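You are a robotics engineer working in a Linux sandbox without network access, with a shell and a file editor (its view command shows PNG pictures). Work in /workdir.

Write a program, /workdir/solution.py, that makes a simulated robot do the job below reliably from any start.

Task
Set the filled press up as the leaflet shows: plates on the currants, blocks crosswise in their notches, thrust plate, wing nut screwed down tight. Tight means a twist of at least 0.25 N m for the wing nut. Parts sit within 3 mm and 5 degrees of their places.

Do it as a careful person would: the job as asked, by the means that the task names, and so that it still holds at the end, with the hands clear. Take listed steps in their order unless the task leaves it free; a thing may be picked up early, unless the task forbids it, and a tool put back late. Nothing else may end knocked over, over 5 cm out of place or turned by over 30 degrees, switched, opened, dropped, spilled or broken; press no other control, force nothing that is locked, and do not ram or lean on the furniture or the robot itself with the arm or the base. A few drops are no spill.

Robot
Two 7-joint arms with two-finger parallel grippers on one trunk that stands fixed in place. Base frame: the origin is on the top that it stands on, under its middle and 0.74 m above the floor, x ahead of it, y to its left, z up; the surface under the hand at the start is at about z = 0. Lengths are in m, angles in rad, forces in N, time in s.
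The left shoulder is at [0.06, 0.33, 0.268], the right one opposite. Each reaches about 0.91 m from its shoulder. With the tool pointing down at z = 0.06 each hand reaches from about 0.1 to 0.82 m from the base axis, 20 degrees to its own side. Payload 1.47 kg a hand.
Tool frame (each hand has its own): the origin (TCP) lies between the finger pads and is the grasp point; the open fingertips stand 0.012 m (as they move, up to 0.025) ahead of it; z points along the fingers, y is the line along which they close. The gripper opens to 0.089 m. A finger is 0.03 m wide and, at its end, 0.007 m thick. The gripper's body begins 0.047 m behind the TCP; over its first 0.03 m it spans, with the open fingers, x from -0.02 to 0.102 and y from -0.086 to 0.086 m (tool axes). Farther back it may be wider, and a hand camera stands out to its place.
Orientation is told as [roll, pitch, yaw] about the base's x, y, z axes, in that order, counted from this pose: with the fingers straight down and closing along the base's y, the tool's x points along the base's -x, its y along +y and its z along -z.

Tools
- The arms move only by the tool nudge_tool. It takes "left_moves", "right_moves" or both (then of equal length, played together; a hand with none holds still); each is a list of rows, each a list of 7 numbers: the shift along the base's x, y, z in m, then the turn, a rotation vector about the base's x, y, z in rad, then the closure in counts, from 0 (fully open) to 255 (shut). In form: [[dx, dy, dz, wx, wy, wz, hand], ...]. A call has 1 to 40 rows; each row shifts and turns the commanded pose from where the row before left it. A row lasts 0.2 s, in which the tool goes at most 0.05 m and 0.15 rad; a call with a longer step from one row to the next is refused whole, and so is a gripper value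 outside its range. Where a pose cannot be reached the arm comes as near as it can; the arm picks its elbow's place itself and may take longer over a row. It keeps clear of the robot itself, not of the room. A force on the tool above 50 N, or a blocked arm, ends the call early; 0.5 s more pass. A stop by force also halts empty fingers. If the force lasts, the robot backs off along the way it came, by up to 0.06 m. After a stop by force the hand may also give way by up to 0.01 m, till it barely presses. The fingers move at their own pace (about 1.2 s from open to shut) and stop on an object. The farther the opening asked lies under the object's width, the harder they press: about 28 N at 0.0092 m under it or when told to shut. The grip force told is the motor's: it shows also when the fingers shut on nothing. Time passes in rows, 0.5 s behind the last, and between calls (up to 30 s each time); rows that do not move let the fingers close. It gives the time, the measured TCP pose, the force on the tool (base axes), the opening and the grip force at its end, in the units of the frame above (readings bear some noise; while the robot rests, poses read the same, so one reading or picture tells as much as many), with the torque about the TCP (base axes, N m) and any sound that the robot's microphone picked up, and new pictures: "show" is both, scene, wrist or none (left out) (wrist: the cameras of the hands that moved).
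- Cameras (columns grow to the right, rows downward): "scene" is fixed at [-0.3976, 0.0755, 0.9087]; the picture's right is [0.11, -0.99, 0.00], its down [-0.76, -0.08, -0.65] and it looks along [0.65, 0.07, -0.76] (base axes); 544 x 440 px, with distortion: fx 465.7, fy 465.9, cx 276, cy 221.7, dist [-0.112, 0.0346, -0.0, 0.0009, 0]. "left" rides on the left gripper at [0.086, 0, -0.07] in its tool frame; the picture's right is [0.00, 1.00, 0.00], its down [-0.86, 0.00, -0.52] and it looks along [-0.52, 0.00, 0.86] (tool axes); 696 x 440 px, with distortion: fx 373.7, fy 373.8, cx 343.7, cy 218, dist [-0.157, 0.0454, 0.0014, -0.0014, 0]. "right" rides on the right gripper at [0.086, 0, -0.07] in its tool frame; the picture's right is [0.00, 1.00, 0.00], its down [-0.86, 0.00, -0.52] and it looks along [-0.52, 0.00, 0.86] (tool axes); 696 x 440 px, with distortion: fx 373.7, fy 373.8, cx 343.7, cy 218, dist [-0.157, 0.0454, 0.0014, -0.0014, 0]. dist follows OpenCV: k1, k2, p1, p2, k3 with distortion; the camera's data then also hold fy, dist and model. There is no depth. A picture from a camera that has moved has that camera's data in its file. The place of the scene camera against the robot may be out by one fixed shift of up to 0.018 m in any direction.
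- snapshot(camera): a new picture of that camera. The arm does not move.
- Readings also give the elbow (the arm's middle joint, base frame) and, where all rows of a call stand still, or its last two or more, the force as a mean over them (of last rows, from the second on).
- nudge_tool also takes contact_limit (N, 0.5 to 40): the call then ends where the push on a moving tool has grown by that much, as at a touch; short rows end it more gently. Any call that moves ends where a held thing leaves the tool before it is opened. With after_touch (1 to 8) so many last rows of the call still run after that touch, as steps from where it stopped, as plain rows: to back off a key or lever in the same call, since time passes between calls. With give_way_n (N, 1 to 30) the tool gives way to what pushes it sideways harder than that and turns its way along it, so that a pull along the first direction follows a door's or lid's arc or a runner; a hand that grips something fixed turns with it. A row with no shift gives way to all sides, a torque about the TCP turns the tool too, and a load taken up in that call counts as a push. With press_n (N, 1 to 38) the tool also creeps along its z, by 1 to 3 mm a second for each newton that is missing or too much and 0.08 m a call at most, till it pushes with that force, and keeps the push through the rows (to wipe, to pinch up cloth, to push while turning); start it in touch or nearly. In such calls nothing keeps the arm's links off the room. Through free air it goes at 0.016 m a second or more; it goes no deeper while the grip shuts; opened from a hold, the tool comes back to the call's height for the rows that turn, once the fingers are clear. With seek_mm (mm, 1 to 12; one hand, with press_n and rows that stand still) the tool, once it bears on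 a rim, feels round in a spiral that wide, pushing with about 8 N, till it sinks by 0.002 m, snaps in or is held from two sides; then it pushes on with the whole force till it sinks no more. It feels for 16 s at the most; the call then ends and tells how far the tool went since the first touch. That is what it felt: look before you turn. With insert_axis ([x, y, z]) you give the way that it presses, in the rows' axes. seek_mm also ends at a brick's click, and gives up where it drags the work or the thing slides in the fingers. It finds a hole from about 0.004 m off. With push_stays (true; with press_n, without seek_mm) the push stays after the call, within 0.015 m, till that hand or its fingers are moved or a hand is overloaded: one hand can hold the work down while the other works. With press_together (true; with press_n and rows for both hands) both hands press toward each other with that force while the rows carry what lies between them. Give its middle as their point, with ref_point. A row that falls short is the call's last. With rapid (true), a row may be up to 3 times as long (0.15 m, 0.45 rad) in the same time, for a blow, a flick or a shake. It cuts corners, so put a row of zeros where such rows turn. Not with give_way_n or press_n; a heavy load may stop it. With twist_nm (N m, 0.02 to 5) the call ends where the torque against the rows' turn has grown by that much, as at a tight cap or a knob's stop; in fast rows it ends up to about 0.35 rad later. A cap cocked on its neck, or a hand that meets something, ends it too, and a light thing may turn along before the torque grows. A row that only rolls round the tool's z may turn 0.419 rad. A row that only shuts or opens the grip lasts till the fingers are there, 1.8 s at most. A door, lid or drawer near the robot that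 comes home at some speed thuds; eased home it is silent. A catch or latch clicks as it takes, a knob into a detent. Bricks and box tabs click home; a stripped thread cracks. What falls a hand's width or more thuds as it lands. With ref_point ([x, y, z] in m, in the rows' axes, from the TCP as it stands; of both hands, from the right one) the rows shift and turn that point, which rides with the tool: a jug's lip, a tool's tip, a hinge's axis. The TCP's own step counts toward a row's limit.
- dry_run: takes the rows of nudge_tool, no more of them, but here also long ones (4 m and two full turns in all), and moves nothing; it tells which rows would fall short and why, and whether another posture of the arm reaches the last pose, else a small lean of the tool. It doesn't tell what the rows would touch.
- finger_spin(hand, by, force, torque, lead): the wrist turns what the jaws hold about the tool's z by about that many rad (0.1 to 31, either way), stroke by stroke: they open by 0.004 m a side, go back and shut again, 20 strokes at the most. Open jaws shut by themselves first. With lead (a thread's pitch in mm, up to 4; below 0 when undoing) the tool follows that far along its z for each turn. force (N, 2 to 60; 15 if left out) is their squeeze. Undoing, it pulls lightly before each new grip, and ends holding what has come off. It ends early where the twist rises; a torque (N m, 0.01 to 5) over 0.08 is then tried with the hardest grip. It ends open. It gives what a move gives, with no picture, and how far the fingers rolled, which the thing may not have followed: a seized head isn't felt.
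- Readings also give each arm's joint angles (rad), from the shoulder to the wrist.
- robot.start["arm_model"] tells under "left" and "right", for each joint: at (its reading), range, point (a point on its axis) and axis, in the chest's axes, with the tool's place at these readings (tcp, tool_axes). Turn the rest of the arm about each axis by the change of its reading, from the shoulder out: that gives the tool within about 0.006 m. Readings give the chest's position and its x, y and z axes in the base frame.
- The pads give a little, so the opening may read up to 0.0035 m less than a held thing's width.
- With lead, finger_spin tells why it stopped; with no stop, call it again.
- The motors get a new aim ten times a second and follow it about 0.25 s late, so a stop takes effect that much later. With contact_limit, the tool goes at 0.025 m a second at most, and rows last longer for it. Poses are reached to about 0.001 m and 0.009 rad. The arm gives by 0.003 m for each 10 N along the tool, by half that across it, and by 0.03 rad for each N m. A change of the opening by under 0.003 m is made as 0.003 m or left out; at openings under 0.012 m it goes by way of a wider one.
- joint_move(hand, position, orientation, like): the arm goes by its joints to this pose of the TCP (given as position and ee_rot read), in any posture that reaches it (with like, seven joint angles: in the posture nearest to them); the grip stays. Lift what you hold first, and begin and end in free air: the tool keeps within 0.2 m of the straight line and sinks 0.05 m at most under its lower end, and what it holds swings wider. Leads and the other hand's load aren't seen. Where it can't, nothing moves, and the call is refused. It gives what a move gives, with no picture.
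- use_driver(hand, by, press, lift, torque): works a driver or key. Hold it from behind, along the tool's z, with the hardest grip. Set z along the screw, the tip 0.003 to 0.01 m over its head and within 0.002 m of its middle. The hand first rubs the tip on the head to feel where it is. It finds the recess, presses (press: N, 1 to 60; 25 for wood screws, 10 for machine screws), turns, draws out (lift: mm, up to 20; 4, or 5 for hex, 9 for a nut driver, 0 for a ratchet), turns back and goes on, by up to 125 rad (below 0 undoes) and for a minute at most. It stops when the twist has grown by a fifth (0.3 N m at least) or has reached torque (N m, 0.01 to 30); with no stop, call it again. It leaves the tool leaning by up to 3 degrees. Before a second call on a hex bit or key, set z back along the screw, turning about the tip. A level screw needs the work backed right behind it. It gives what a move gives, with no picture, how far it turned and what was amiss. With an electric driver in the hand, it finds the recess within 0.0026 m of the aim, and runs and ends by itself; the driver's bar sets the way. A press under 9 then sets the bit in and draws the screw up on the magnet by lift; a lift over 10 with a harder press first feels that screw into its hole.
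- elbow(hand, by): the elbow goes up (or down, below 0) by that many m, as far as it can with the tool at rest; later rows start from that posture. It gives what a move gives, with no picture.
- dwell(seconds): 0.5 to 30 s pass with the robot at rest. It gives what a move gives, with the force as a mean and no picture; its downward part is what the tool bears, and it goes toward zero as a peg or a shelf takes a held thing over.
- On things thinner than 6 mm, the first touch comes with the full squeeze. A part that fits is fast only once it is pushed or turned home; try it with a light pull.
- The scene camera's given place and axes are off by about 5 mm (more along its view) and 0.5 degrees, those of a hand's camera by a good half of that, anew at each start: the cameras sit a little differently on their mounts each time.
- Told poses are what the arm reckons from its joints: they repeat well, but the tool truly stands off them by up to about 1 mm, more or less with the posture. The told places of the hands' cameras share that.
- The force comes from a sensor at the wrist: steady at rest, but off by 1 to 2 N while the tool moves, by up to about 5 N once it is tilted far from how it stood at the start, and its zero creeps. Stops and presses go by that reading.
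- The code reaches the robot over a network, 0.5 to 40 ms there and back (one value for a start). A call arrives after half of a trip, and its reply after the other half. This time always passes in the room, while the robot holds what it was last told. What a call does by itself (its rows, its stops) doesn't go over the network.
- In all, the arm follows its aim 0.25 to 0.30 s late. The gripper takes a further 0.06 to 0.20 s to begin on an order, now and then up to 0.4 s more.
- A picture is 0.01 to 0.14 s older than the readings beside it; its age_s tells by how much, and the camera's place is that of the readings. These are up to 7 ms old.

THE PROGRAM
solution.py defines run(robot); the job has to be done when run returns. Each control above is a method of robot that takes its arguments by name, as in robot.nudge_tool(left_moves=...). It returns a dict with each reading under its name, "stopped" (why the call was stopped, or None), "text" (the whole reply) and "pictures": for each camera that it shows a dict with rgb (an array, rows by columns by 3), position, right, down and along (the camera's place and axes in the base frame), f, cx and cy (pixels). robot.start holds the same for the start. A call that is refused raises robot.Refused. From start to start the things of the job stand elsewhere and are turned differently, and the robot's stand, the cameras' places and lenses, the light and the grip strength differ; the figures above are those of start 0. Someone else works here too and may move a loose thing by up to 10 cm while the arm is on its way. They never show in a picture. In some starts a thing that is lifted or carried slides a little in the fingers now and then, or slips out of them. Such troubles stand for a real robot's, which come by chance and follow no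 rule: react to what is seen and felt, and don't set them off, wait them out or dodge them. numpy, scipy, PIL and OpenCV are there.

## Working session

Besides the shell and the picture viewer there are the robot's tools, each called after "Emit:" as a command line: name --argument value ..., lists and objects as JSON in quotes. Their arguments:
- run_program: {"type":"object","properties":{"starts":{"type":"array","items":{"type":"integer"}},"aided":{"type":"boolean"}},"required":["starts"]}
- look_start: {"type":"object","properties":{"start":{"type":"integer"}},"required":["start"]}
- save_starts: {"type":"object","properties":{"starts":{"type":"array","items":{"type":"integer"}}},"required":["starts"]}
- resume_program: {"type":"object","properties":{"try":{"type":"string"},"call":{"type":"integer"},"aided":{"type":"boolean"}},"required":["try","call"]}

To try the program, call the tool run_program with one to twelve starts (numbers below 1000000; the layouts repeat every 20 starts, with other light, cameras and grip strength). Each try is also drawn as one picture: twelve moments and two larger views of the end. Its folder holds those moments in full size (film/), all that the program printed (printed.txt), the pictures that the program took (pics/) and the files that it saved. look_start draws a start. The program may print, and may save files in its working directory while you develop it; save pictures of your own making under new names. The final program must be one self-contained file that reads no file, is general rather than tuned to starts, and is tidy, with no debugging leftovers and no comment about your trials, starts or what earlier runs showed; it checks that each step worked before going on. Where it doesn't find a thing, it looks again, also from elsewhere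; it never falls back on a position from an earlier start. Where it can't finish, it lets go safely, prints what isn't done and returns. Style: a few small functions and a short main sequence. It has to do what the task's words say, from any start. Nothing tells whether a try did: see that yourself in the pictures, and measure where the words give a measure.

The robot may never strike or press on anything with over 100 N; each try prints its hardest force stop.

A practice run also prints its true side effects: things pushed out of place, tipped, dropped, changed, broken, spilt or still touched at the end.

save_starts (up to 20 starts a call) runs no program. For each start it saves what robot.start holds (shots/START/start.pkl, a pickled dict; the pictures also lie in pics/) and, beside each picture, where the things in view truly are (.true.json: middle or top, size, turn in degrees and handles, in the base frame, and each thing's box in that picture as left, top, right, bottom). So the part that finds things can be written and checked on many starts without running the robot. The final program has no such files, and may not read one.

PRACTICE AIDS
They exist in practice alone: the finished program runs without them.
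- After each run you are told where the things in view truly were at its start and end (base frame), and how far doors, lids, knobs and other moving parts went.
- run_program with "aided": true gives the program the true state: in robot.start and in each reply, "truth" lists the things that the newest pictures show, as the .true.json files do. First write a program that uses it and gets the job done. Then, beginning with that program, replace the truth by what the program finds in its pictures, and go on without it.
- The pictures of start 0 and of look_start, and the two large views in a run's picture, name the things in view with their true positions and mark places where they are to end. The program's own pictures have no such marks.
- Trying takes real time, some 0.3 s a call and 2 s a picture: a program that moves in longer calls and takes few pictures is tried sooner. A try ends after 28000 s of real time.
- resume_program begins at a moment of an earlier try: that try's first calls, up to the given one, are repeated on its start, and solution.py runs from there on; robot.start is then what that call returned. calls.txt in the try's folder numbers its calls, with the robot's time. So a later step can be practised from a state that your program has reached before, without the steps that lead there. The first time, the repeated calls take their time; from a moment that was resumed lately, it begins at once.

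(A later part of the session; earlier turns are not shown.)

```bash
cd /workdir && cat src/e_motion.py src/f_bench.py
```

```text
LEVERS = np.array([0.7, 0.7, 0.4, 0.55, 0.3, 0.3, 0.12])      # how far each joint moves the arm, m per rad
Option = collections.namedtuple('Option', 'cost label posture')


class Arm:
    """One arm: its readings, its camera, and moves that keep clear of everything the bench knows."""

    def __init__(self, bench, hand):
        self.bench, self.hand, self.linkage = bench, hand, Linkage(bench.state, hand)
        self.lens = inv(self.tool()) @ camera_of(bench.state['pictures'][hand])
        self.rest = np.array([0.9 * np.sign(self.linkage.shoulder[1]) * self.linkage.sense, -0.5, 0, 0.8, 0, 1.9, 0])
        self.closure, self.parked, self.trail = 0, False, []
        self.held, self.held_width = None, 0.0      # held is a Part in the tool frame

    def reading(self, name):
        return np.array(self.bench.state[f'{self.hand}_{name}'])

    def tool(self):
        return pose(*self.reading('position'), *self.reading('ee_rot')[::-1]) @ DOWN

    def other(self):
        return next(arm for arm in self.bench.arms if arm is not self)

    def on_tool(self, opening=None):
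        """Balls that cover the hand and what it holds; with an opening given, the empty hand."""
        hand = hand_balls(opening or self.reading('grip_width'))
        if opening or not self.held:
            return hand
        return np.vstack([hand, np.pad(self.held.points(), ((0, 0), (0, 1)), constant_values=0.002)])

    def balls(self, resting=False):
        posture = self.rest if resting else self.reading('joint angles')
        middles, radii = self.linkage.balls(posture[None], self.on_tool())
        return np.c_[middles[0], radii]

    def view(self):
        """The newest picture of this hand's camera."""
        blind = placed(self.tool(), finger_solids(self.reading('grip_width')))
        return View(self.bench.state['pictures'][self.hand], self.tool() @ self.lens, blind,
                    np.vstack([self.balls()[:12], self.other().balls()[:len(ARM_BALLS)]]))

    def look(self):
        self.rows([np.zeros(6)], show='wrist')
        return self.view()

    def gaps(self, postures, solids, opening=None, alone=False):
        """For each posture, the gap from each moving ball to each solid and to each other ball."""
        middles, radii = self.linkage.balls(postures, self.on_tool(opening))
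        others = self.other().balls(resting=alone)
        middles = middles.astype(np.float32)
        balls = np.concatenate([middles[:, :9], np.tile(np.float32(others[:, :3]), (len(middles), 1, 1))], axis=1)
        apart = (middles ** 2).sum(2)[..., None] + (balls ** 2).sum(2)[:, None] - 2 * middles @ balls.swapaxes(1, 2)
        gaps = [np.sqrt(abs(apart)) - np.float32(np.r_[radii[:9], others[:, 3]])]
        gaps[0][:, :len(ARM_BALLS) - 5, :9] = 1
        gaps += [distance(middles, [np.float32(faces)])[..., None] for faces in solids]
        return (np.concatenate(gaps, axis=2) - np.float32(radii[:, None]))[:, 5:]

    def options(self, ways, solids, opening=None, alone=False):
        """Those of the ways, pairs of a label and a list of tool poses, that the arm can go; the roomiest first.

        Each option has the posture at the way's first pose. With alone, the other arm is taken to be parked.
        """
        if not ways:
            return []
        paths, now = np.array([path for _, path in ways]), self.reading('joint angles')
        index = np.repeat(np.arange(len(paths)), 3)
        postures = np.vstack([self.linkage.guesses(path[0]) for path in paths])
        first, cost = postures, abs(postures[:, 2] - now[2]) if self.held else 0.3 * abs(postures[:, 2])
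        for stage in range(paths.shape[1]):
            postures, good = self.linkage.solve(paths[index, stage], postures)
            first = postures if stage == 0 else first
            index, postures, first, cost = index[good], postures[good], first[good], cost[good]
            if not len(index):
                return []
            gaps = self.gaps(postures, solids, opening, alone)
            links, hand = gaps[:, :len(ARM_BALLS) - 5].min((1, 2)), gaps[:, len(ARM_BALLS) - 5:].min((1, 2))
            cost = cost + 8 * np.maximum(0.04 - links, 0) + 15 * np.maximum((0.008 if stage else 0.03) - hand, 0)
            cost = cost + np.maximum(abs(postures[:, [3, 6]] - [1.65, 0]) - [1.15, 2.5], 0).sum(1)
            good = (links > 0.008) & (hand > (0.012 if stage == 0 else -0.001))
            index, postures, first, cost = index[good], postures[good], first[good], cost[good]
            if not len(index):
                return []
        cost = cost + 0.1 * abs(first - now) @ LEVERS
        return [Option(cost[best], ways[index[best]][0], first[best]) for best in np.argsort(cost)]

    def stopovers(self, end):
        """Postures near one end of a route: with the tool raised straight, and raised, shifted and turned at random."""
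        tool = self.linkage.tools(end[None])[0]
        out = (tool[:3, 3] - self.linkage.shoulder) * [1, 1, 0]
        tools = [shifted(tool, out * pull * (0.4 / norm(out) - 1) + [0, 0, max(0.06, level - tool[2, 3])])
                 for level, pull in itertools.product((0, 0.25, 0.35, 0.48), (0, 0.5, 1))]
        draws = np.random.default_rng(0).uniform(-1, 1, (80, 6)) * np.linspace(0.2, 1, 80)[:, None]
        tools += [shifted(tool, [0.2 * x, 0.2 * y, 0.05 + 0.3 * abs(z)]) @ pose(0, 0, 0, yaw, 0.5 * pitch, 0.5 * roll)
                  for x, y, z, yaw, pitch, roll in draws]
        postures, good = self.linkage.solve(tools, [end] * len(tools))
        return postures[good]

    def route(self, goal):
        """Postures that lead to the goal with room all the way; none if there is no such way."""
        ends = np.array([self.reading('joint angles'), goal])
        nodes, solids = np.vstack([ends, *self.trail, *map(self.stopovers, ends)]), self.bench.obstacles()
        at_ends = self.gaps(ends, solids).min(0)

        def penalties(postures):
            gaps = self.gaps(postures, solids)
            room = np.where(gaps < at_ends - 0.004, gaps, 1).min((1, 2))
            return np.where(room > 0.012, 30 * np.maximum(0.04 - room, 0), np.inf)

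        lengths, penalty = abs(nodes[:, None] - nodes) @ LEVERS + 0.1, penalties(nodes)
        costs, checked, best = lengths + np.maximum.outer(penalty, penalty), set(), (np.inf, [])
        while len(checked) < 250:
            least, towards = dijkstra(costs, indices=1, return_predecessors=True)
            if best[0] <= least[0] + 1e-6 + 0.02 * len(checked):
                break
            way = [0]
            while way[-1] != 1:
                way.append(towards[way[-1]])
            for a, b in set(zip(way, way[1:])) - checked:
                checked.add((a, b))
                costs[a, b] = costs[b, a] = lengths[a, b] + penalties(np.linspace(nodes[a], nodes[b], int(lengths[a, b] / 0.02))).max()
            best = min(best, (costs[way[:-1], way[1:]].sum(), way))
        return list(nodes[best[1]])

    def swing(self, posture):
        x, y, z, yaw, pitch, roll = numbers(self.linkage.tools(posture[None])[0] @ DOWN).tolist()
        return self.bench.call('joint_move', hand=self.hand, position=[x, y, z], orientation=[roll, pitch, yaw],
                               like=posture.tolist())

    def follow(self, route):
        """Goes along a route, gently if it carries something; tells whether it was stopped."""
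        def cut(size):
            return [posture for a, b in zip(route, route[1:]) for posture in np.linspace(a, b, int(size(abs(b - a))) + 2)[1:]]

        self.parked, self.trail = False, route
        if not self.held:
            return any(map(self.swing, cut(lambda turns: turns[:5].max() / 1.1)))
        if abs(route[-1] - route[0])[[2, 4]].max() > 0.3:
            return any(map(self.swing, cut(lambda turns: turns @ LEVERS / 0.2)))
        tools = [self.tool(), *self.linkage.tools(np.array(cut(lambda turns: max(turns @ LEVERS / 0.04, turns.sum() / 0.13))))]
        return self.rows([step_between(a, b) for a, b in zip(tools, tools[1:])])

    def travel(self, options):
        """Goes to the first of the options that a route leads to, and gives its label."""
        for option in options[:12]:
            route = self.route(option.posture)
            with contextlib.suppress(self.bench.robot.Refused):
                if route and self.follow(route):
                    raise Trouble(f'the {self.hand} arm was stopped on its way')
                if route:
                    return option.label
        raise Trouble(f'the {self.hand} arm finds no clear way')

    def rows(self, steps, **how):
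        """Runs rows of shift and turn; tells whether they were stopped."""
        rows = [[*map(float, step), self.closure] for step in steps]
        return any(self.bench.call('nudge_tool', **{self.hand + '_moves': rows[first:first + 40]}, **how)
                   for first in range(0, len(rows), 40))

    def move(self, step, pace=0.02, **how):
        """A straight move by at most pace a row; tells whether it was stopped."""
        step = np.pad(step, (0, 6 - len(step)))
        count = int(max(norm(step[:3]) / pace, norm(step[3:]) / 0.12)) + 1
        return self.rows([step / count] * count, **how)

    def glide(self, goal, pace=0.02, **how):
        return self.move(step_between(self.tool(), goal), pace, **how)

    def back_off(self, way, pace=0.02):
        self.glide(self.tool() @ pose(z=-way), pace)

    def fingers(self, opening):
        self.closure = int(round(255 * max(0, 1 - opening / 0.089)))
        self.rows([np.zeros(6)])

    def park(self):
        """Folds the arm up over its own base, turned outward."""
        if not self.parked:
            self.travel([Option(0, None, self.rest)])
        self.parked = True


# ---------------------------------------------------------------- the bench

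class Bench:
    """The robot and all that it has seen: the fixed things, the loose parts and the stack on the press."""

    def __init__(self, robot):
        self.robot, self.state = robot, robot.start
        self.arms = [Arm(self, 'left'), Arm(self, 'right')]
        self.main, self.press = self.arms[0], None
        self.room, self.loose, self.stack, self.on_table = list(MAST), [], [], []

    def call(self, control, **arguments):
        """Works a control, and tells whether it was stopped. Raises Trouble if a held part has been lost."""
        self.state = getattr(self.robot, control)(**arguments)
        for arm in self.arms:
            if arm.held and arm.reading('grip_width') < arm.held_width - 0.005:
                lost, arm.held = arm.held, None
                self.loose.append(Part(lost.kind, pose(*(arm.tool() @ lost.place)[:2, 3]), sure=False))
                print('SLIP', lost.kind.name, N, mm(arm.tool() @ lost.place))  # DEBUG
                raise Trouble(f'the {lost.kind.name} slipped out of the fingers')
        return bool(self.state['stopped'])

    def standing(self):
        """Everything but the table and the loose parts."""
        press = [] if self.press is None else placed(self.press, PRESS)
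        return self.room + press + [faces for part in self.stack for faces in part.solids()]

    def on_press(self, part):
        x, y, z = carry(inv(self.press), part.points().mean(0))
        return np.hypot(x, y) < 0.11 and z > 0.1

    def obstacles(self, but=None):
        rim = [] if self.press is None else placed(self.press, [cylinder(0.086, 0, RIM)])
        return [TABLE] + rim + self.standing() + [faces for part in self.loose if part is not but for faces in part.solids()]

    def notice(self, view, wanted=None):
        """Brings the list of loose parts up to date with a picture, which has to show the wanted part."""
        solids, (eye, along) = self.standing(), view.camera[:3, [3, 2]].T
        plain = [part for part in self.loose if part is wanted or part.sure and norm(part.place[:3, 3] - eye) < 0.5
                 and view.shows(part.points() + [0, 0, 0.002], solids).mean() > 0.9]
        found = []
        for part in plain:
            flat = part.place[2, 2] > 0.999 and abs(part.place[2, 3]) < 0.001
            part.place, share = fit([view], part.kind, part.place, ON_TABLE if flat else ANYHOW, solids)
            found += [(1, share, part)] if share > 0.5 else []
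        middle, span = eye + along * eye[2] / max(-along[2], 0.6), min(0.5, 1.3 * eye[2])
        found += [seen for kind in KINDS for seen in spot([view], kind, kind.rests[0], middle, span, solids)]
        self.loose = [part for part in self.loose if part not in plain]
        self.add(found, 1.25)

    def add(self, found, least):
        """Lists the best of what was spotted, each where no other part is."""
        for match, share, part in sorted(found, key=lambda seen: -seen[0] - seen[1]):
            if match + share > least and not any(part.overlaps(other) for other in self.loose + self.stack):
                self.loose.append(part)
                self.on_table.append(part.place[:2, 3])


def find_furniture(bench):
    """Finds the press, the leaflet and the wall behind it; turns the hands to look round until it has."""
    scene = bench.state['pictures']['scene']
    views = [View(scene, camera_of(scene), balls=np.vstack([arm.balls() for arm in bench.arms]))]
    views += [arm.view() for arm in bench.arms]
    spins = [-1.3 * np.sign(arm.reading('joint angles')[6]) * np.eye(7)[6] for arm in bench.arms]
    for turn in range(4):
        for arm, spin in zip(bench.arms, spins):
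            arm.swing(arm.reading('joint angles') + spin)
            views.append(arm.look())
        if turn:
            sure, press = search(views, PRESS_PATTERN, (0.4, 0), 0.55, 0.005, [0], MAST)[0]
            plain, leaflet = search(views, LEAFLET_PATTERN, (0.5, 0), 0.75, 0.008, all_round(90), MAST + placed(press, PRESS))[0]
            print('furniture', sure, plain)  # DEBUG
            if sure > 0.4 and plain > 0.95:
                break
    if sure < 0.4:
        raise Trouble('the press is not to be seen')
    bench.press = press
    bench.room += placed(leaflet, [LEAFLET])
    yaws = numbers(leaflet)[3] + np.radians(np.arange(-25, 26))
    sure, wall = search(views[1:], WALL_PATTERN, leaflet[:2, 3], 0.8, 0.006, yaws, bench.standing())[0]
    print('wall', sure, mm(inv(wall) @ press))  # DEBUG
    bench.room += placed(wall, [WALL] if sure > 0.3 else [])
    bench.main = min(bench.arms, key=lambda arm: norm(arm.linkage.shoulder - press[:3, 3]) - 0.1 * (arm.hand == 'left'))
    bench.on_table += [press[:2, 3], leaflet[:2, 3]] + [arm.linkage.shoulder[:2] for arm in bench.arms]
    return views[1:]


def fit_staves(views, press, spread, solids=()):
    """The share of the staves' edges that fit, the press's pose, and the error of the camera's mount."""
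    solids = list(solids) + placed(press, [SPINDLE])
    shown = [STAVES[view.shows(carry(press, STAVES[:, 0]), solids), :2] for view in views]

    def projected(values):
        place, mount = press @ pose(*values[:4]), pose(*values[4:])
        return [view.project(carry(place, pairs), view.camera @ mount) for view, pairs in zip(views, shown)]

    if not all(map(len, shown)):
        return 0.0, press, pose()
    values, share = align(projected, [view.channel('wood edge') for view in views], spread, (10, 7, 5, 3, 2, 2))
    return share, press @ pose(*values[:4]), pose(*values[4:])


def measure_press(bench):
    """Looks at the press from all sides, for its exact pose and for how the main hand's camera truly sits."""
    arm, views = bench.main, []
    bearing = np.arctan2(*(bench.press[:2, 3] - arm.linkage.shoulder[:2])[::-1])
    for turn, height in zip(np.linspace(-2.6, 2.6, 6), (0.4, 0.29) * 3):
        ways = [(None, [pose(*bench.press[:2, 3], height, bearing + turn) @ HALF_TURN @ DOWN])]
        arm.travel(arm.options(ways, bench.obstacles()))
        views.append(arm.look())
    centre = search(views, PRESS_PATTERN, bench.press[:2, 3], 0.13, 0.002, [0])[0][1]
    spout = search(views, SPOUT_PATTERN, centre[:2, 3], 0.15, 0.002, all_round(120), placed(centre, PRESS[:3]))[0][1]
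    share, press, mount = max((fit_staves(views, centre @ pose(yaw=numbers(spout)[3] + more), [0.005, 0.005, 1e-6, 0.05] + [0.005] * 6)
                               for more in (-0.07, 0, 0.07)), key=lambda found: found[0])
    print('press', '%.2f' % share, mm(press), 'mount', mm(mount))  # DEBUG
    if share < 0.5:
        raise Trouble('the staves of the basket cannot be made out')
    bench.press, arm.lens = press, arm.lens @ mount
    for view in views:
        view.camera = view.camera @ mount
    return views


def survey(bench):
    views = find_furniture(bench)
    bench.main.other().park()
    for view in views + measure_press(bench):
        bench.notice(view)
    print('survey', sorted(part.kind.name[-5:] for part in bench.loose))  # DEBUG
    dump(bench, 'survey')  # DEBUG


def look_at(bench, arm, point, bearings):
    """A close picture of a point from one of these sides; none if the arm can't get there."""
    ways = [(3 * (height + back), [pose(*point[:2], height, bearing) @ pose(back) @ HALF_TURN @ DOWN])
            for bearing in bearings for height, back in ((0.18, 0.04), (0.28, 0.02), (0.18, 0.16), (0.3, 0.1), (0.25, 0.25))]
    options = sorted(arm.options(ways, bench.obstacles()), key=lambda option: option.cost + option.label)
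    if not any(arm.route(option.posture) for option in options[:6]):
        return []
    arm.travel(options)
    return [arm.look()]


def look_from_sides(bench, point, count):
    """Pictures of a point from several sides, by the main hand if it gets there."""
    for arm in (bench.main, bench.main.other()):
        arm.other().park()
        views = [view for side in all_round(count) for view in look_at(bench, arm, point, side + all_round(4, count))]
        if views:
            return views
    return []


def examine(bench, doubtful):
    """Finds out what lies where a part may be, whichever way up."""
    middle = doubtful.place[:3, 3]
    views = look_from_sides(bench, middle, 3)
    bench.loose.remove(doubtful)
    dump(bench, 'examine', views)  # DEBUG
    if views:
        found = [(match + 0.04 * (rest is kind.rests[0]), share, part)
                 for kind in KINDS for rest in kind.rests[:None if kind is doubtful.kind else 1]
                 for match, share, part in spot(views, kind, rest, middle, 0.22, bench.standing(), 5)]
        place, share = fit(views, doubtful.kind, doubtful.place, ANYHOW, bench.standing())
        found.append((1, share, Part(doubtful.kind, place)))
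        print('  examined', [(p.kind.name[-5:], '%.2f %.2f' % (m, s), mm(p.place)) for m, s, p in found if p.kind is doubtful.kind and norm(p.place[:3, 3] - middle) < 0.15])  # DEBUG
        bench.loose = [part for part in bench.loose if not any(part.overlaps(other) for match, share, other in found if share > 0.6)]
        bench.add([(0.7 + 0.3 * match, share, part) for match, share, part in found], 1.35)


def look_around(bench, kind):
    """Searches the table, from the press outward, until a part of this kind is listed."""
    for radius in (0.25, 0.45):
        for bearing in all_round(8):
            point = (bench.press @ pose(yaw=bearing) @ pose(radius))[:3, 3]
            if distance(point + [0, 0, 0.4], bench.room) < 0.05:
                continue
            for view in look_from_sides(bench, point, 1):
                bench.notice(view)
                for match, share, part in spot([view], kind, kind.rests[0], point, 0.25, bench.obstacles()[1:], 1):
                    if not any(other.kind is kind for other in bench.loose):
                        examine_later = Part(kind, part.place, sure=False)
                        bench.loose.append(examine_later)
                        examine(bench, examine_later)
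            if any(part.kind is kind for part in bench.loose):
                return
    raise Trouble(f'a {kind.name} is nowhere to be seen')
```

```bash
cd /workdir && cat src/g_handling.py src/h_task.py
```

```text
# ---------------------------------------------------------------- moving parts

def opening_for(grip):
    return grip.width + 0.014


def approach(place, grip):
    """The tool's way to a grip: where it sees the whole part from, where it slows down, and the grip itself."""
    tool = place @ grip.hold @ pose(z=0.018, roll=grip.lean) @ pose(z=-0.018)
    return [tool @ pose(inv(grip.hold)[0, 3], 0, -0.09), tool @ pose(z=-0.035), tool]


def ways_to_take(arm, choices, solids, alone=True):
    """The arm's options among pairs of a part's place and a grip; those with the fingers down come first."""
    options = [option._replace(cost=option.cost + (place @ grip.hold)[2, 2] + 1 + 3 * abs(grip.lean))
               for opening in {opening_for(grip) for _, grip in choices}
               for option in arm.options([(choice, approach(*choice)) for choice in choices if opening_for(choice[1]) == opening],
                                         solids, opening, alone) for place, grip in [option.label]]
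    return sorted(options, key=lambda option: option.cost)


def ways_to(bench, arm, part, grips):
    choices = [(part.place, grip) for grip in grips if (part.place @ grip.hold)[2, 2] < -0.3]
    return ways_to_take(arm, choices, bench.obstacles(part))


def release(arm):
    arm.held = None
    arm.fingers(min(arm.held_width + 0.012, 0.089))
    arm.back_off(0.03, 0.01)
    arm.back_off(0.07)


def close_on(arm, kind, place, grip):
    """Goes the rest of an approach and shuts the fingers; backs off if the part is not between them."""
    hover, low, tool = approach(place, grip)
    arm.held_width = grip.width
    arm.fingers(opening_for(grip))
    blocked = arm.glide(low) or arm.glide(tool, 0.005, contact_limit=5)
    if not blocked:
        arm.fingers(0)
    print('  closed', blocked, arm.reading('grip_width'), grip.width)  # DEBUG
    if blocked or abs(arm.reading('grip_width') - grip.width) > 0.005:
        release(arm)
        raise Trouble(f'the {kind.name} was not between the fingers')
    arm.held = Part(kind, max((inv(grip.hold) @ turn for turn in kind.turns), key=lambda held: held[1, 1]))
    arm.held_width = arm.reading('grip_width')


def measure_held(arm, solids=()):
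    """Sees how the part sits in the fingers now."""
    view, part = arm.look(), arm.held
    place, share = fit([view], part.kind, arm.tool() @ part.place, IN_HAND if abs(part.place[1, 1]) > 0.95 else ANYHOW, solids)
    print('  held', mm(DOWN @ inv(arm.tool()) @ place), 'share %.2f' % share)  # DEBUG
    dump(arm.bench, 'held')  # DEBUG
    part.sure = share > 0.4
    if not part.sure:
        raise Trouble(f'the {part.kind.name} cannot be made out in the fingers')
    part.place = inv(arm.tool()) @ place
    return view


def grasp(bench, arm, part, grips):
    """Takes a loose part with one of the grips, and lifts it."""
    arm.other().park()
    arm.fingers(0.05)
    expected, grip = arm.travel(ways_to(bench, arm, part, grips))
    bench.notice(arm.look(), part)
    dump(bench, 'hover')  # DEBUG
    print('  seen', part in bench.loose, mm(part.place), 'was off by', mm(inv(expected) @ part.place))  # DEBUG
    part.sure = False
    if part not in bench.loose:
        bench.loose.append(part)
        raise Trouble(f'the {part.kind.name} is no longer where it was')
    if norm(step_between(expected, part.place) * [10, 10, 10, 1, 1, 1]) > 0.3 or not ways_to(bench, arm, part, [grip]):
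        part.sure = True
        raise Trouble(f'the {part.kind.name} lies otherwise than it seemed')
    close_on(arm, part.kind, part.place, grip)
    bench.loose.remove(part)
    if bench.on_press(part):
        arm.move([0, 0, SPINDLE_TOP + 0.02 - part.place[2, 3]], 0.005, contact_limit=10)
    else:
        arm.back_off(0.035, 0.01)
    measure_held(arm)


def free_places(bench, kind):
    """Places on the bare table, among those where things have stood, from which the main hand can take a part."""
    spots = carry(bench.press, np.vstack([arc(radius, 0.02, count=25)[1:] for radius in (0.21, 0.27, 0.33, 0.39)]))
    fence = ConvexHull(bench.on_table).equations
    room = np.minimum(distance(spots, bench.obstacles()[1:]), 0.07 - (spots[:, :2] @ fence[:, :2].T + fence[:, 2]).max(1))
    for arm in bench.arms:
        room = np.minimum(room, norm((spots - arm.linkage.shoulder)[:, :2], axis=1) - 0.12)
    choices = [(pose(x, y, 0, yaw), kind.holds[0]) for x, y, _ in spots[room > min(0.085, np.sort(room)[-6])] for yaw in all_round(6)]
    return list({id(option.label): option.label[0] for option in ways_to_take(bench.main, choices, bench.obstacles())}.values())


def put_aside(bench, arm):
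    """Sets the held part down on the table within the main hand's reach, upright if the grip allows it."""
    arm.other().park()
    part, places = arm.held, free_places(bench, arm.held.kind)
    for attitude, _ in part.kind.rests:
        tools = [place @ turn @ attitude @ inv(part.place) for place in places for turn in part.kind.turns[:2]]
        ways = [(tool, [shifted(tool, [0, 0, 0.06]), shifted(tool, [0, 0, 0.004]), tool @ pose(z=-0.1)]) for tool in tools]
        options = arm.options(ways, bench.obstacles())
        if options:
            break
    arm.glide(shifted(arm.travel(options), [0, 0, 0.06]))
    with contextlib.suppress(Trouble):
        measure_held(arm)
    if arm.held:
        arm.move([0, 0, -0.08], 0.002, contact_limit=3)
        part.place, part.sure = arm.tool() @ part.place, False
        bench.loose.append(part)
        release(arm)
        part.place, share = fit([arm.look()], part.kind, part.place, ANYHOW)
        part.sure = share > 0.55
        print('  put aside', mm(part.place), '%.2f' % share)  # DEBUG


def fit_together(one, other):
    """Whether a hand can come to the other grip while the one is held."""
    balls, coming = hand_balls(one.width + 0.012), hand_balls(opening_for(other))
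    gaps = norm(carry(one.hold, balls[:, :3])[:, None] - carry(other.hold, coming[:, :3]), axis=-1)
    return (gaps - balls[:, 3:] - coming[:, 3]).min() > 0.002 and one.hold[:3, 2] @ other.hold[:3, 2] < 0.4 and not other.lean


def meetings(giver, grip):
    """Places in the air for the held part at which each hand comes from its own side."""
    ends = np.array([arm.linkage.shoulder for arm in (giver, giver.other())])
    across = unit(ends[1] - ends[0])
    facing = Rotation.align_vectors([across], [unit(giver.held.place[2, :3] - grip.hold[:3, 2])])[0]
    for x, y, z, roll in itertools.product((0.22, 0.34), (-0.1, 0, 0.1), (0, 0.1), all_round(8)):
        place = pose(*ends.mean(0) + [x, y, z])
        place[:3, :3] = (Rotation.from_rotvec(roll * across) * facing).as_matrix()
        yield place, grip


def hand_over(bench, giver):
    """Passes the held part to the other hand, which takes it by its upper side."""
    taker, part = giver.other(), giver.held
    grips = [grip for grip in part.kind.tops if fit_together(Grip(inv(part.place), giver.held_width, 0), grip)]
    taking = ways_to_take(taker, [choice for grip in grips for choice in meetings(giver, grip)], bench.obstacles())
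    giving = giver.options([(option.cost, [option.label[0] @ inv(part.place)]) for option in taking[:300]], bench.obstacles())
    taker.fingers(0.05)
    for option in sorted(giving, key=lambda option: option.cost + option.label)[:18:3]:
        if giver.route(option.posture):
            giver.travel([option])
            measure_held(giver)
            options = ways_to_take(taker, [(giver.tool() @ part.place, grip) for grip in grips], bench.obstacles(), alone=False)
            if any(taker.route(option.posture) for option in options[:6]):
                grip = taker.travel(options)[1]
                measure_held(giver)
                dump(bench, 'meet')  # DEBUG
                close_on(taker, part.kind, giver.tool() @ part.place, grip)
                release(giver)
                measure_held(taker)
                return
    raise Trouble(f'the hands find no way to turn the {part.kind.name} over')


def bring_near(bench, parts):
    """Sets one of the parts upright within the main hand's reach; one that lies tipped over goes by both hands."""
    for tipped in (False, True):
        choices = []
        for arm, part in itertools.product(bench.arms, parts):
            tops = part.kind.tops
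            grips = [grip for grip in part.kind.grips if any(fit_together(grip, top) for top in tops)] if tipped else tops
            choices += [(option.cost, arm, part, grips) for option in ways_to(bench, arm, part, grips)[:1]]
        if choices:
            _, arm, part, grips = min(choices, key=lambda choice: choice[0])
            print('BRING', arm.hand, part.kind.name, 'tipped' * tipped, mm(part.place), N)  # DEBUG
            grasp(bench, arm, part, grips)
            if tipped:
                hand_over(bench, arm)
            return put_aside(bench, arm.other() if tipped else arm)
    parts[0].sure = False
    raise Trouble(f'neither hand can take the {parts[0].kind.name} as it lies')


# ---------------------------------------------------------------- the job

STROKE, PLAY = np.pi, 0.6       # how far one stroke turns the nut, and how far the fingers turn before they meet its wings
TWIST = 0.55                    # N m, with some to spare


def attempt(bench, what, step, *arguments):
    """Repeats a step until it reports success, putting right what went wrong in between."""
    for _ in range(16):
        try:
            for arm in bench.arms:
                if arm.held:
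                    put_aside(bench, arm)
            for part in [part for part in bench.loose if not part.sure]:
                if part in bench.loose:
                    examine(bench, part)
            if step(bench, *arguments):
                return
        except (Trouble, bench.robot.Refused) as trouble:
            print(f'Trying again: {trouble}.')
            dump(bench, 'trouble')  # DEBUG
    raise Trouble(what)


def take(bench, kind):
    """Gets a part of this kind into the main hand; tells whether it has, or has only had to prepare for it."""
    if not any(part.kind is kind for part in bench.loose):
        look_around(bench, kind)
    parts = list(filter(bench.on_press, bench.loose)) or [part for part in bench.loose if part.kind is kind]
    choices = [(option.cost, part) for part in parts if part.kind is kind
               for option in ways_to(bench, bench.main, part, kind.holds)[:1]]
    print('TAKE', kind.name, N, len(parts), len(choices))  # DEBUG
    if choices:
        grasp(bench, bench.main, min(choices, key=lambda choice: choice[0])[1], kind.holds)
    else:
        bring_near(bench, parts)
    return bool(choices)


def drift(bench, view, solids):
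    """How the press seems displaced in a close picture: the error of the arm's reckoning in this posture."""
    stack = [faces for part in bench.stack for faces in part.solids()]
    share, press, _ = fit_staves([view], bench.press, [0.001, 0.001, 0.001, 0.003] + [1e-6] * 6, stack + solids)
    print('  drift %.2f' % share, mm(inv(bench.press) @ press))  # DEBUG
    return press @ inv(bench.press) if share > 0.5 and norm((press - bench.press)[:3, 3]) < 0.003 else pose()


def lower_onto(bench, slots, turns=(0,)):
    """Brings the held part over one of the slots and lowers it till it touches; the tool keeps room for the turns."""
    arm, part = bench.main, bench.main.held
    ways = [(slot, [shifted(slot, [0, 0, SPINDLE_TOP + 0.025 - slot[2, 3]]) @ inv(part.place)]
             + [slot @ pose(yaw=turn) @ inv(part.place) for turn in turns]) for slot in slots]
    slot = arm.travel(arm.options(ways, bench.room))
    measure_held(arm)
    above = 0.02 if part.kind.colour == 'wood' else SPINDLE_TOP + 0.008 - slot[2, 3]
    arm.glide(slot @ pose(0, 0.012 * (part.kind is PLATE), above) @ inv(part.place), 0.01)
    view = measure_held(arm, placed(bench.press, [SPINDLE]))
    seen = drift(bench, view, placed(arm.tool(), part.solids())) @ slot
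    arm.glide(seen @ pose(z=above) @ inv(part.place), 0.004, contact_limit=4)
    touched = arm.move([0, 0, -above - 0.008], 0.001, contact_limit=3)
    print('  down', touched, mm(inv(seen) @ arm.tool() @ part.place), arm.reading('wrist_force'), arm.reading('torque'), N)  # DEBUG
    return slot


def leave_on_press(bench):
    """Lets go of the held part, and sees where it has come to rest."""
    arm, part = bench.main, bench.main.held
    part.place, part.sure = arm.tool() @ part.place, False
    bench.loose.append(part)
    release(arm)
    view = arm.look()
    place, share = fit([view], part.kind, part.place, ANYHOW, bench.standing()[len(bench.room):][:1])
    part.place, part.sure = inv(drift(bench, view, placed(place, part.kind.solids))) @ place, share > 0.45
    print('  lies', mm(inv(bench.press) @ part.place), 'share %.2f' % share, mm(part.place))  # DEBUG
    dump(bench, 'placed')  # DEBUG


def fill(bench, kind, slots):
    """Puts one more part into a slot; tells whether all slots were already filled."""
    for part in [part for part in bench.loose if part.kind is kind and any(map(part.sits_in, slots))]:
        bench.loose.remove(part)
        bench.stack.append(part)
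    empty = [slot for slot in slots if not any(part.sits_in(slot) for part in bench.stack if part.kind is kind)]
    if empty and take(bench, kind):
        lower_onto(bench, [slot @ turn for slot in empty for turn in kind.turns])
        leave_on_press(bench)
    return not empty


def turn_nut(bench, angle, step, **how):
    """Turns the hand clockwise about the spindle; tells whether it was stopped."""
    arm, count = bench.main, int(abs(angle) / step) + 1
    return arm.rows([[0, 0, 0, 0, 0, -angle / count]] * count, **how)


def start_nut(bench):
    """Sets the nut on the spindle and turns it in; tells whether the thread has taken it."""
    if not take(bench, NUT):
        return False
    arm = bench.main
    lower_onto(bench, [bench.press @ pose(z=SPINDLE_TOP - 0.004, yaw=yaw) for yaw in all_round(24)], np.linspace(0, -STROKE - PLAY, 4))
    axis = ((arm.tool() @ arm.held.place) - arm.tool())[:3, 3] * [1, 1, 0]
    jammed = turn_nut(bench, STROKE, 0.135, press_n=4, ref_point=axis.tolist(), twist_nm=0.15)
    print('  turned in', jammed, mm(inv(bench.press) @ arm.tool() @ arm.held.place), arm.reading('torque'), N)  # DEBUG
    if jammed:
        turn_nut(bench, -STROKE, 0.135, ref_point=axis.tolist())
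    before = arm.tool()
    caught = arm.move([0, 0, 0.006], 0.0005, contact_limit=7)
    print('  caught', caught, mm(inv(bench.press) @ arm.tool() @ arm.held.place), arm.reading('wrist_force'), N)  # DEBUG
    if not caught:
        arm.move([0, 0, 0.03], 0.01)
        raise Trouble('the thread did not take the wing nut')
    arm.glide(before, 0.002)
    leave_on_press(bench)
    bench.stack.append(bench.loose.pop())
    return True


def see_nut(bench):
    """Finds the nut on the spindle, however far it has been turned."""
    view, nut = bench.main.look(), bench.stack[-1]
    starts = [bench.press @ pose(z=z, yaw=yaw) for yaw in all_round(12, 2) for z in SPINDLE_TOP - np.array([0.006, 0.016])]
    spindle = placed(bench.press, [SPINDLE])
    start = max((refine([view], NUT, start, ANYHOW[0], spindle, (9, 5, 3, 2)) for start in starts), key=lambda fitted: fitted[1])[0]
    place, share = fit([view], NUT, start, ANYHOW, spindle)
    print('  nut', mm(inv(bench.press) @ place), '%.2f' % share, N)  # DEBUG
    dump(bench, 'nut')  # DEBUG
    if share < 0.4 or norm((place - bench.press)[:2, 3]) > 0.005:
        raise Trouble('the wing nut is not to be seen on the spindle')
    nut.place = place
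    return nut


def screw_down(bench, seat):
    """Drives the nut's wings round with the open fingers, stroke by stroke, until it is tight on its seat."""
    arm, over = bench.main, [0, 0, 0.05]
    yaw = numbers(see_nut(bench).place)[3] - 0.36
    tools = [pose(*bench.press[:2, 3], seat + 0.029, yaw + half) @ DOWN for half in (0, np.pi)]
    arm.fingers(0.056)
    tool = arm.travel(arm.options([(tool, [shifted(tool, over)] + [tool @ pose(yaw=turn) for turn in np.linspace(0, STROKE + PLAY, 4)])
                                   for tool in tools], bench.room))
    for _ in range(20):
        arm.glide(shifted(tool, over))
        if arm.glide(tool, 0.005, contact_limit=5):
            arm.back_off(0.08)
            raise Trouble('the fingers came down on the wing nut')
        if turn_nut(bench, STROKE + PLAY, 0.145, twist_nm=0.25):
            break
        turn_nut(bench, -PLAY, 0.31)
        arm.move(over)
        turn_nut(bench, -STROKE, 0.4)
    slack = arm.reading('torque')[2]
    for _ in range(24):
        arm.rows([[0, 0, 0, 0, 0, -0.025]] * 2 + [np.zeros(6)] * 2)
        twist = arm.reading('torque')[2]
        if twist > TWIST:
            break
    print('  twist', slack, twist, _, N)  # DEBUG
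    turn_nut(bench, -0.4, 0.1)
    arm.back_off(0.08)
    return twist > TWIST and abs(see_nut(bench).place[2, 3] - seat) < 0.003


def build(bench):
    def pair(level, yaw):
        return [bench.press @ pose(z=level, yaw=yaw + half) @ pose(y=NOTCH) for half in (0, np.pi)]

    attempt(bench, 'the plates, the blocks, the thrust plate and the wing nut are not in place', fill, PLATE, pair(CURRANTS, 0))
    level = np.mean([part.place[2, 3] for part in bench.stack]) + PLATE.height
    for layer in (1, 2, 3):
        attempt(bench, f'the blocks from layer {layer} up, the thrust plate and the wing nut are not in place',
                fill, BLOCK, pair(level - LAP, layer * np.pi / 2))
        level += BLOCK.height - LAP
    attempt(bench, 'the thrust plate and the wing nut are not in place', fill, THRUST, [bench.press @ pose(z=level)])
    attempt(bench, 'the wing nut is not on the spindle', start_nut)
    attempt(bench, 'the wing nut is not tight', screw_down, level + THRUST.height)


def withdraw(bench):
    """Sets down what the hands still hold, and takes them away from the work."""
    for arm in bench.arms:
        with contextlib.suppress(Trouble, bench.robot.Refused):
            if arm.held:
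                put_aside(bench, arm)
            arm.park()


def run(robot):
    bench = Bench(robot)
    try:
        survey(bench)
        build(bench)
        print('The press is set up and the wing nut is tight.')
    except (Trouble, robot.Refused) as trouble:
        print(f'Not done: {trouble}.')
    withdraw(bench)
```

```bash
cd /workdir && for f in dev/build.py dev/debug.py dev/load.py dev/fake.py dev/resume.py /tmp/all.sh /tmp/t.py /tmp/t2.py; do echo "--- $f"; cat $f; done; ls; ls runs 2>/dev/null | tail -30
```

```text
--- dev/build.py
"""build.py [--final] [extra.py]: joins src/ into solution.py"""
import glob,sys,re
final='--final' in sys.argv
text=''.join(open(f).read() for f in sorted(glob.glob('/workdir/src/*.py')))
if final: text=''.join(l for l in text.splitlines(True) if not l.rstrip().endswith('# DEBUG'))
else:
    text+='\n\n'+open('/workdir/dev/debug.py').read()
    for f in sys.argv[1:]: text+='\n\n'+open(f).read()
compile(text,'solution.py','exec'); open('/workdir/solution.py','w').write(text); print(len(text.splitlines()),'lines')
--- dev/debug.py
import pickle,builtins,time as _time,os as _os
np.set_printoptions(precision=4,suppress=True,linewidth=200)
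LOUD=('Trying','Not done','The press','SLIP','BRING')
OFFLINE=_os.path.exists('/workdir/dev/load.py') and 'mont' in globals()
def print(*a):
    if OFFLINE: return builtins.print(*a)
    with open('log.txt','a') as f: builtins.print(*a,file=f)
    if str(a[0]).startswith(LOUD): builtins.print(N[0],str(' '.join(map(str,a)))[:110])
_call=Bench.call; N=[0]
def _c(self,control,**a):
    N[0]+=1
    try: return _call(self,control,**a)
    except self.robot.Refused as e: print('   REFUSED',control,str(e)[:200]); raise
    finally:
        st=self.state.get('stopped')
        if st and 'changed by as much' not in str(st): print('   call',N[0],control,'stopped:',str(st)[:150])
        t=[l for l in self.state.get('text','').split('\n') if ('heard' in l or 'sound' in l)]
        if t and not OFFLINE: print('   call',N[0],t)
Bench.call=_c
def mm(T): n=numbers(T); return '[%.1f %.1f %.1f | %.2f %.2f %.2f]'%(*(n[:3]*1000),*np.degrees(n[3:]))
def _p(p): return p and (KINDS.index(p.kind),p.place,p.sure)
def _u(t): return t and Part(KINDS[t[0]],t[1],t[2])
def dump(bench,name=None,views=()):
    if OFFLINE: return
    views=[views] if isinstance(views,View) else views
    d=dict(press=bench.press,room=bench.room,on_table=bench.on_table,loose=list(map(_p,bench.loose)),stack=list(map(_p,bench.stack)),main=bench.arms.index(bench.main),
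      arms=[(a.closure,_p(a.held),a.held_width,(a.parked,a.rest),a.lens,vars(a.linkage)) for a in bench.arms],state=bench.state,n=N[0],
      views=[(v.picture,v.camera,v.blind,v.free) for v in views])
    pickle.dump(d,open(f'{N[0]:04d}_{name}.pkl','wb'))
def undump(d,robot=None):
    b=Bench.__new__(Bench); b.robot=robot; b.state=robot.start if robot else d['state']; b.press,b.room,b.on_table=d['press'],d['room'],d['on_table']
    b.loose=list(map(_u,d['loose'])); b.stack=list(map(_u,d['stack'])); b.arms=[]
    for h,(c,held,w,pk,l,v) in zip(('left','right'),d['arms']):
        a=Arm.__new__(Arm); a.bench,a.hand,a.closure,a.held,a.held_width,(a.parked,a.rest),a.lens=b,h,c,_u(held),w,pk,l; a.linkage=Linkage.__new__(Linkage); vars(a.linkage).update(v); b.arms.append(a)
    b.main=b.arms[d['main']]; N[0]=d['n']; b.views=[]
    for pic_,cam,blind,free in d.get('views') or []:
        v=View(pic_,cam,blind); v.free=free; b.views.append(v)
    return b
--- dev/load.py
import glob,sys,pickle,json,time
sys.path.insert(0,'/workdir/dev')
for _f in sorted(glob.glob('/workdir/src/*.py')): exec(compile(open(_f).read(),_f,'exec'))
from mont import mont,pic
np.set_printoptions(precision=4,suppress=True,linewidth=200)
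def start(i): return pickle.load(open(f'/workdir/shots/{i}/start.pkl','rb'))
def truth(i):
    T={}
    for c in ('scene','left','right'):
        for t in json.load(open(f'/workdir/shots/{i}/pics/000_{c}.true.json'))['things']: T[(t['name'],tuple(np.round(t['centre'],2)))]=t
    return list(T.values())
def startviews(s):
    B={}
    for h in ('left','right'):
        c,r=Linkage(s,h).balls(np.array([s[h+'_joint angles']]),hand_balls(0.089)); B[h]=np.c_[c[0],r]
    V=[View(s['pictures']['scene'],camera_of(s['pictures']['scene']),balls=np.vstack(list(B.values())))]
    for h,o in (('left','right'),('right','left')):
        V.append(View(s['pictures'][h],camera_of(s['pictures'][h]),blind=placed(pose(*s[h+'_position'],*s[h+'_ee_rot'][::-1])@DOWN,finger_solids(0.089)),balls=np.vstack([B[h][:12],B[o]])))
    return V
def shade(V):
    im=V.picture['rgb'][:,:,::-1].copy(); h,w=im.shape[:2]; p=V.picture
    uv=np.stack(np.meshgrid(np.arange(w),np.arange(h)),-1).reshape(-1,1,2).astype(float)
    n=cv2.undistortPoints(uv,np.array([[p['f'],0,p['cx']],[0,p['fy'],p['cy']],[0,0,1]]),p['dist']).reshape(-1,2)
    m=~V.shows(carry(V.camera,np.c_[n,np.ones(len(n))]*0.3)).reshape(h,w)
    im[m,1]=np.minimum(255,im[m,1].astype(int)+50); return im
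exec(open('/workdir/dev/debug.py').read())
def load(f): return undump(pickle.load(open(glob.glob(f'/workdir/runs/{f}*.pkl')[0],'rb')))
def over(view,items,crop=None,k=1.0,solids=()):
    im=view.picture['rgb'][:,:,::-1]; x0,y0,x1,y1=crop or (0,0,696,440); im=cv2.resize(im[y0:y1,x0:x1],None,fx=k,fy=k,interpolation=cv2.INTER_CUBIC)
    for (kind,place),c in zip(items,[(0,255,0),(255,0,0),(0,255,255),(255,255,0)]*5):
        P=carry(place,kind.edges[:,0]); P=P[view.shows(P,list(solids)+placed(place,kind.solids))]
        for q in view.project(P): cv2.circle(im,tuple(((q-[x0,y0]+0.5)*k-0.5).round().astype(int)),1,c,-1)
    return im
def picview(f,mount=np.eye(4),**k):
    p=json.load(open(f+'.json')); p={a:(np.array(b) if isinstance(b,list) else b) for a,b in p.items()}; p['rgb']=cv2.imread(f+'.png')[:,:,::-1].copy()
    return View(p,camera_of(p)@mount,**k)
--- dev/fake.py
exec(open('/workdir/dev/load.py').read())
class Fake:
    class Refused(Exception): pass
    def __init__(s,i): s.start=start(i); s.s=dict(s.start); s.s['stopped']=None; s.s['text']=''; s.n=0; s.L={h:Linkage(s.start,h) for h in ('left','right')}; s.b=None; s.floor=None
    def joint_move(s,hand,position,orientation,like):
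        s.s=dict(s.s); s.s['stopped']=None; s.s[hand+'_position']=position; s.s[hand+'_ee_rot']=orientation; s.s[hand+'_joint angles']=like; s.n+=1; return s.s
    def nudge_tool(s,left_moves=None,right_moves=None,**k):
        h='left' if left_moves else 'right'; s.s=dict(s.s); s.s['stopped']=None; T=pose(*s.s[h+'_position'],*s.s[h+'_ee_rot'][::-1])@DOWN
        rows=left_moves or right_moves; q=[s.s[h+'_joint angles']]; arm=s.b.arms[h=='right']; tot=np.sum(rows,0)
        if k.get('contact_limit')==3:
            floor=s.floor if s.floor and rows[0][2]>-0.0015 else None
            z=(T@arm.held.place)[2,3]-floor if floor else carry(T,arm.held.points())[:,2].min()
            if z<-tot[2]: rows=[[0,0,-z,0,0,0,rows[0][6]]]; s.s['stopped']='changed by as much'
        if k.get('contact_limit')==7: s.s['stopped']='changed by as much'
        if k.get('twist_nm')==0.25: s.s['stopped']='changed by as much'; s.s[h+'_torque']=[0,0,1]
        for j,r in enumerate(rows):
            T[:3,3]+=r[:3]; T[:3,:3]=Rotation.from_rotvec(r[3:6]).as_matrix()@T[:3,:3]
            if j%4==3 or j==len(rows)-1: q,ok=s.L[h].solve([T],q)
        if not ok[0]: print('  !! nudge short',h,mm(T@DOWN),q[0])
        n=numbers(T@DOWN); s.s[h+'_position']=n[:3]; s.s[h+'_ee_rot']=n[3:][::-1]; s.s[h+'_joint angles']=q[0]; s.s[h+'_grip_width']=0.089*(1-r[6]/255) if r[6]<255 else arm.held_width; s.n+=1
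        return s.s
import os
def world(i):
    P,L=pickle.load(open(f'/workdir/dev/world{i}.pkl','rb'))
    r=Fake(i); b=Bench(r); r.b=b; b.press=P; b.room+=placed(L,[LEAFLET])+placed(P@pose(0,0.43,0,np.pi),[WALL])
    K={k.name:k for k in KINDS}
    b.loose=[Part(K[t['name']],pose(*t['centre'][:2],0,np.radians(t['yaw']))@pose(0,-0.003*(t['name']=='pressing plate'))) for t in truth(i) if t['name'] in K]
    b.on_table=[P[:2,3],L[:2,3]]+[a.linkage.shoulder[:2] for a in b.arms]+[p.place[:2,3] for p in b.loose]
    b.main=min(b.arms, key=lambda arm: norm(arm.linkage.shoulder - P[:3, 3]) - 0.1 * (arm.hand == 'left'))
    for a in b.arms:
        q=a.reading('joint angles'); q[6]-=2.6*np.sign(q[6]); a.swing(q)
    return r,b
def blind():
    """vision replaced by perfect knowledge"""
    g=globals()
    g['fit']=lambda views,kind,start,freedom,solids=():(start,1.0)
    g['drift']=lambda *a:pose()
    g['see_nut']=lambda b:(setattr(b.stack[-1],'place',pose(*b.press[:2,3],0.216,numbers(b.stack[-1].place)[3])),b.stack[-1])[1]
    Bench.notice=lambda *a:None
    Arm.look=lambda s:None
    def ex(b,p): p.sure=True
    g['examine']=ex
    def la(b,k): raise SystemExit('  missing in truth: '+k.name)
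    g['look_around']=la
    _lo=lower_onto
    def lo(b,slots,*a): b.robot.floor=slots[0][2,3]; return _lo(b,slots,*a)
    g['lower_onto']=lo
    _tr=Arm.travel
    def tr(s,o):
        try: return _tr(s,o)
        except Trouble: import traceback; _print('     no way:',len(o),[f.name for f in traceback.extract_stack()[-4:-1]],mm(s.tool()@DOWN),s.reading('joint angles'),o[0].posture if o else ''); raise
    Arm.travel=tr
    _ro=Arm.route; g['ROUTES']=[]
    def ro(s,goal): t=time.time(); w=_ro(s,goal); ROUTES.append((time.time()-t,len(w))); return w
    Arm.route=ro
    _bn=bring_near
    def bn(b,parts):
        try: return _bn(b,parts)
        except Trouble as e:
            if 'neither' in str(e): raise SystemExit('neither '+mm(parts[0].place))
            raise
    g['bring_near']=bn
    _print=g['print']
    g['print']=lambda *a:_print(*a) if str(a[0]).startswith(('Trying','BRING','  !!','  put','Not')) else None
--- dev/resume.py
"""resume.py DUMPGLOB extra.py: builds solution.py with a dump embedded as BLOB (pictures dropped)"""
import sys,glob,pickle,subprocess
d=pickle.load(open(glob.glob(f'/workdir/runs/{sys.argv[1]}*.pkl')[0],'rb')); d['state']=None; d['views']=None
open('/tmp/blob.py','w').write('BLOB=%r\n'%pickle.dumps(d))
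subprocess.run(['python3','/workdir/dev/build.py','/tmp/blob.py']+sys.argv[2:]); print('call',d['n'])
--- /tmp/all.sh
export OMP_NUM_THREADS=1; (timeout 400 python3 -u $1 0 1 2 3 4 5 6 7 8 9 > /tmp/o1.txt 2>&1 &  timeout 400 python3 -u $1 10 11 12 13 14 15 16 17 18 19 > /tmp/o2.txt 2>&1; wait); cat /tmp/o1.txt /tmp/o2.txt | sed 's/ \[[0-9]*\]$//' | awk '/^==/{delete s} !s[$0]++' | cut -c1-200
--- /tmp/t.py
exec(open('/workdir/dev/fake.py').read()); blind()
import builtins
for i in map(int,sys.argv[1:]):
    t=time.time(); r,b=world(i); builtins.print('== layout',i,b.main.hand,len(b.loose),mm(b.press))
    try:
        b.main.other().park(); build(b); withdraw(b)
    except (Trouble,SystemExit) as e: builtins.print('FAIL',e)
    builtins.print('   calls',r.n,'time %.0f'%(time.time()-t),'routes',np.percentile(ROUTES,[50,90,100],axis=0).T.round(1).tolist(),ROUTES.clear() or '',flush=True)
--- /tmp/t2.py
exec(open('/workdir/dev/load.py').read())
print({t['name']:t['size'] for t in truth(2)})
b=load('019_start22/0022'); 
for p in b.loose: print(p.kind.name,mm(p.place),end='; ')
b=load('019_start22/0194'); print()
for p in b.loose: print(p.kind.name,mm(p.place),p.sure,end='; ')
print()
part=min(b.loose,key=lambda p:norm(p.place[:2,3]-[0.022,-0.076]))
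def names(b,arm,but=None): 
    return ['own%d'%i for i in range(9)]+['oth%d'%i for i in range(len(arm.other().balls()))]+['sol%d'%i for i in range(len(b.obstacles(but)))]
for a in b.arms:
  nm=names(b,a,part); out=[]
  for g in BLOCK.tops:
    path=approach(part.place,g); Q=a.linkage.guesses(path[0]); res=[]
    for k in range(3):
        q=Q[k:k+1]; w=[]
        for T in path:
            q,ok=a.linkage.solve([T],q); x=a.gaps(q,b.obstacles(part),0.034,True)[0]; i,j=np.unravel_index(x.argmin(),x.shape); w.append((round(float(x.min()),3) if ok[0] else -1,int(i+5),nm[j]))
        out.append((min(w)[0],mm(g.hold@DOWN),g.lean,k,w))
  for o in sorted(out,key=lambda o:-o[0])[:5]: print(a.hand,o)
dev
pics
runs
shots
solution.py
src
start0
002_start11
003_start11
004_start11
005_start11
006_start11
007_start11
008_start11
009_start11
010_start11
011_start13
011_start2
011_start31
012_start13
012_start2
013_start2
014_start2
015_start2
016_start2
017_start2
018_start22
018_start4
019_start22
019_start4
```

```bash
cd /workdir && python3 /tmp/t2.py 2>&1 | cut -c1-600; ls runs/019_start22 runs/019_start4 | head -100
```

```text
{'pressing plate': [0.138, 0.067, 0.032], 'press block': [0.11, 0.02, 0.024], 'thrust plate': [0.088, 0.088, 0.018], 'wing nut': [0.087, 0.032, 0.036], 'juice dish': [0.072, 0.068, 0.025]}
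Traceback (most recent call last):
  File "/tmp/t2.py", line 4, in <module>
    for p in b.loose: print(p.kind.name,mm(p.place),end='; ')
                      ~~~~~^^^^^^^^^^^^^^^^^^^^^^^^^^^^^^^^^^
TypeError: print() got an unexpected keyword argument 'end'
runs/019_start22:
0022_survey.pkl
0026_hover.pkl
0032_held.pkl
0034_held.pkl
0036_held.pkl
0042_placed.pkl
0046_hover.pkl
0052_held.pkl
0053_trouble.pkl
0059_examine.pkl
0063_hover.pkl
0068_trouble.pkl
0074_examine.pkl
0078_hover.pkl
0084_held.pkl
0086_held.pkl
0088_held.pkl
0094_placed.pkl
0097_hover.pkl
0103_held.pkl
0105_held.pkl
0107_held.pkl
0113_placed.pkl
0117_hover.pkl
0123_held.pkl
0125_held.pkl
0127_held.pkl
0133_placed.pkl
0137_hover.pkl
0143_held.pkl
0145_held.pkl
0147_held.pkl
0153_placed.pkl
0157_hover.pkl
0164_trouble.pkl
0175_examine.pkl
0180_hover.pkl
0186_held.pkl
0187_trouble.pkl
0194_examine.pkl
0200_hover.pkl
0206_held.pkl
0214_held.pkl
0217_held.pkl
0217_trouble.pkl
0227_held.pkl
0235_hover.pkl
0241_held.pkl
0249_held.pkl
0252_held.pkl
0252_meet.pkl
0260_held.pkl
0283_held.pkl
0295_hover.pkl
0301_held.pkl
0303_held.pkl
0305_held.pkl
0311_placed.pkl
0314_hover.pkl
0319_trouble.pkl
0326_examine.pkl
0329_hover.pkl
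0329_trouble.pkl
0336_examine.pkl
0339_hover.pkl
0339_trouble.pkl
0346_examine.pkl
0349_hover.pkl
0349_trouble.pkl
0356_examine.pkl
0359_hover.pkl
0359_trouble.pkl
0366_examine.pkl
0369_hover.pkl
0369_trouble.pkl
0376_examine.pkl
0379_hover.pkl
0379_trouble.pkl
0386_examine.pkl
0389_hover.pkl
0389_trouble.pkl
0396_examine.pkl
0399_hover.pkl
0399_trouble.pkl
0406_examine.pkl
0409_hover.pkl
0409_trouble.pkl
0416_examine.pkl
0419_hover.pkl
0419_trouble.pkl
calls.txt
film
film.png
log.txt
pics
printed.txt
solution.py

runs/019_start4:
```

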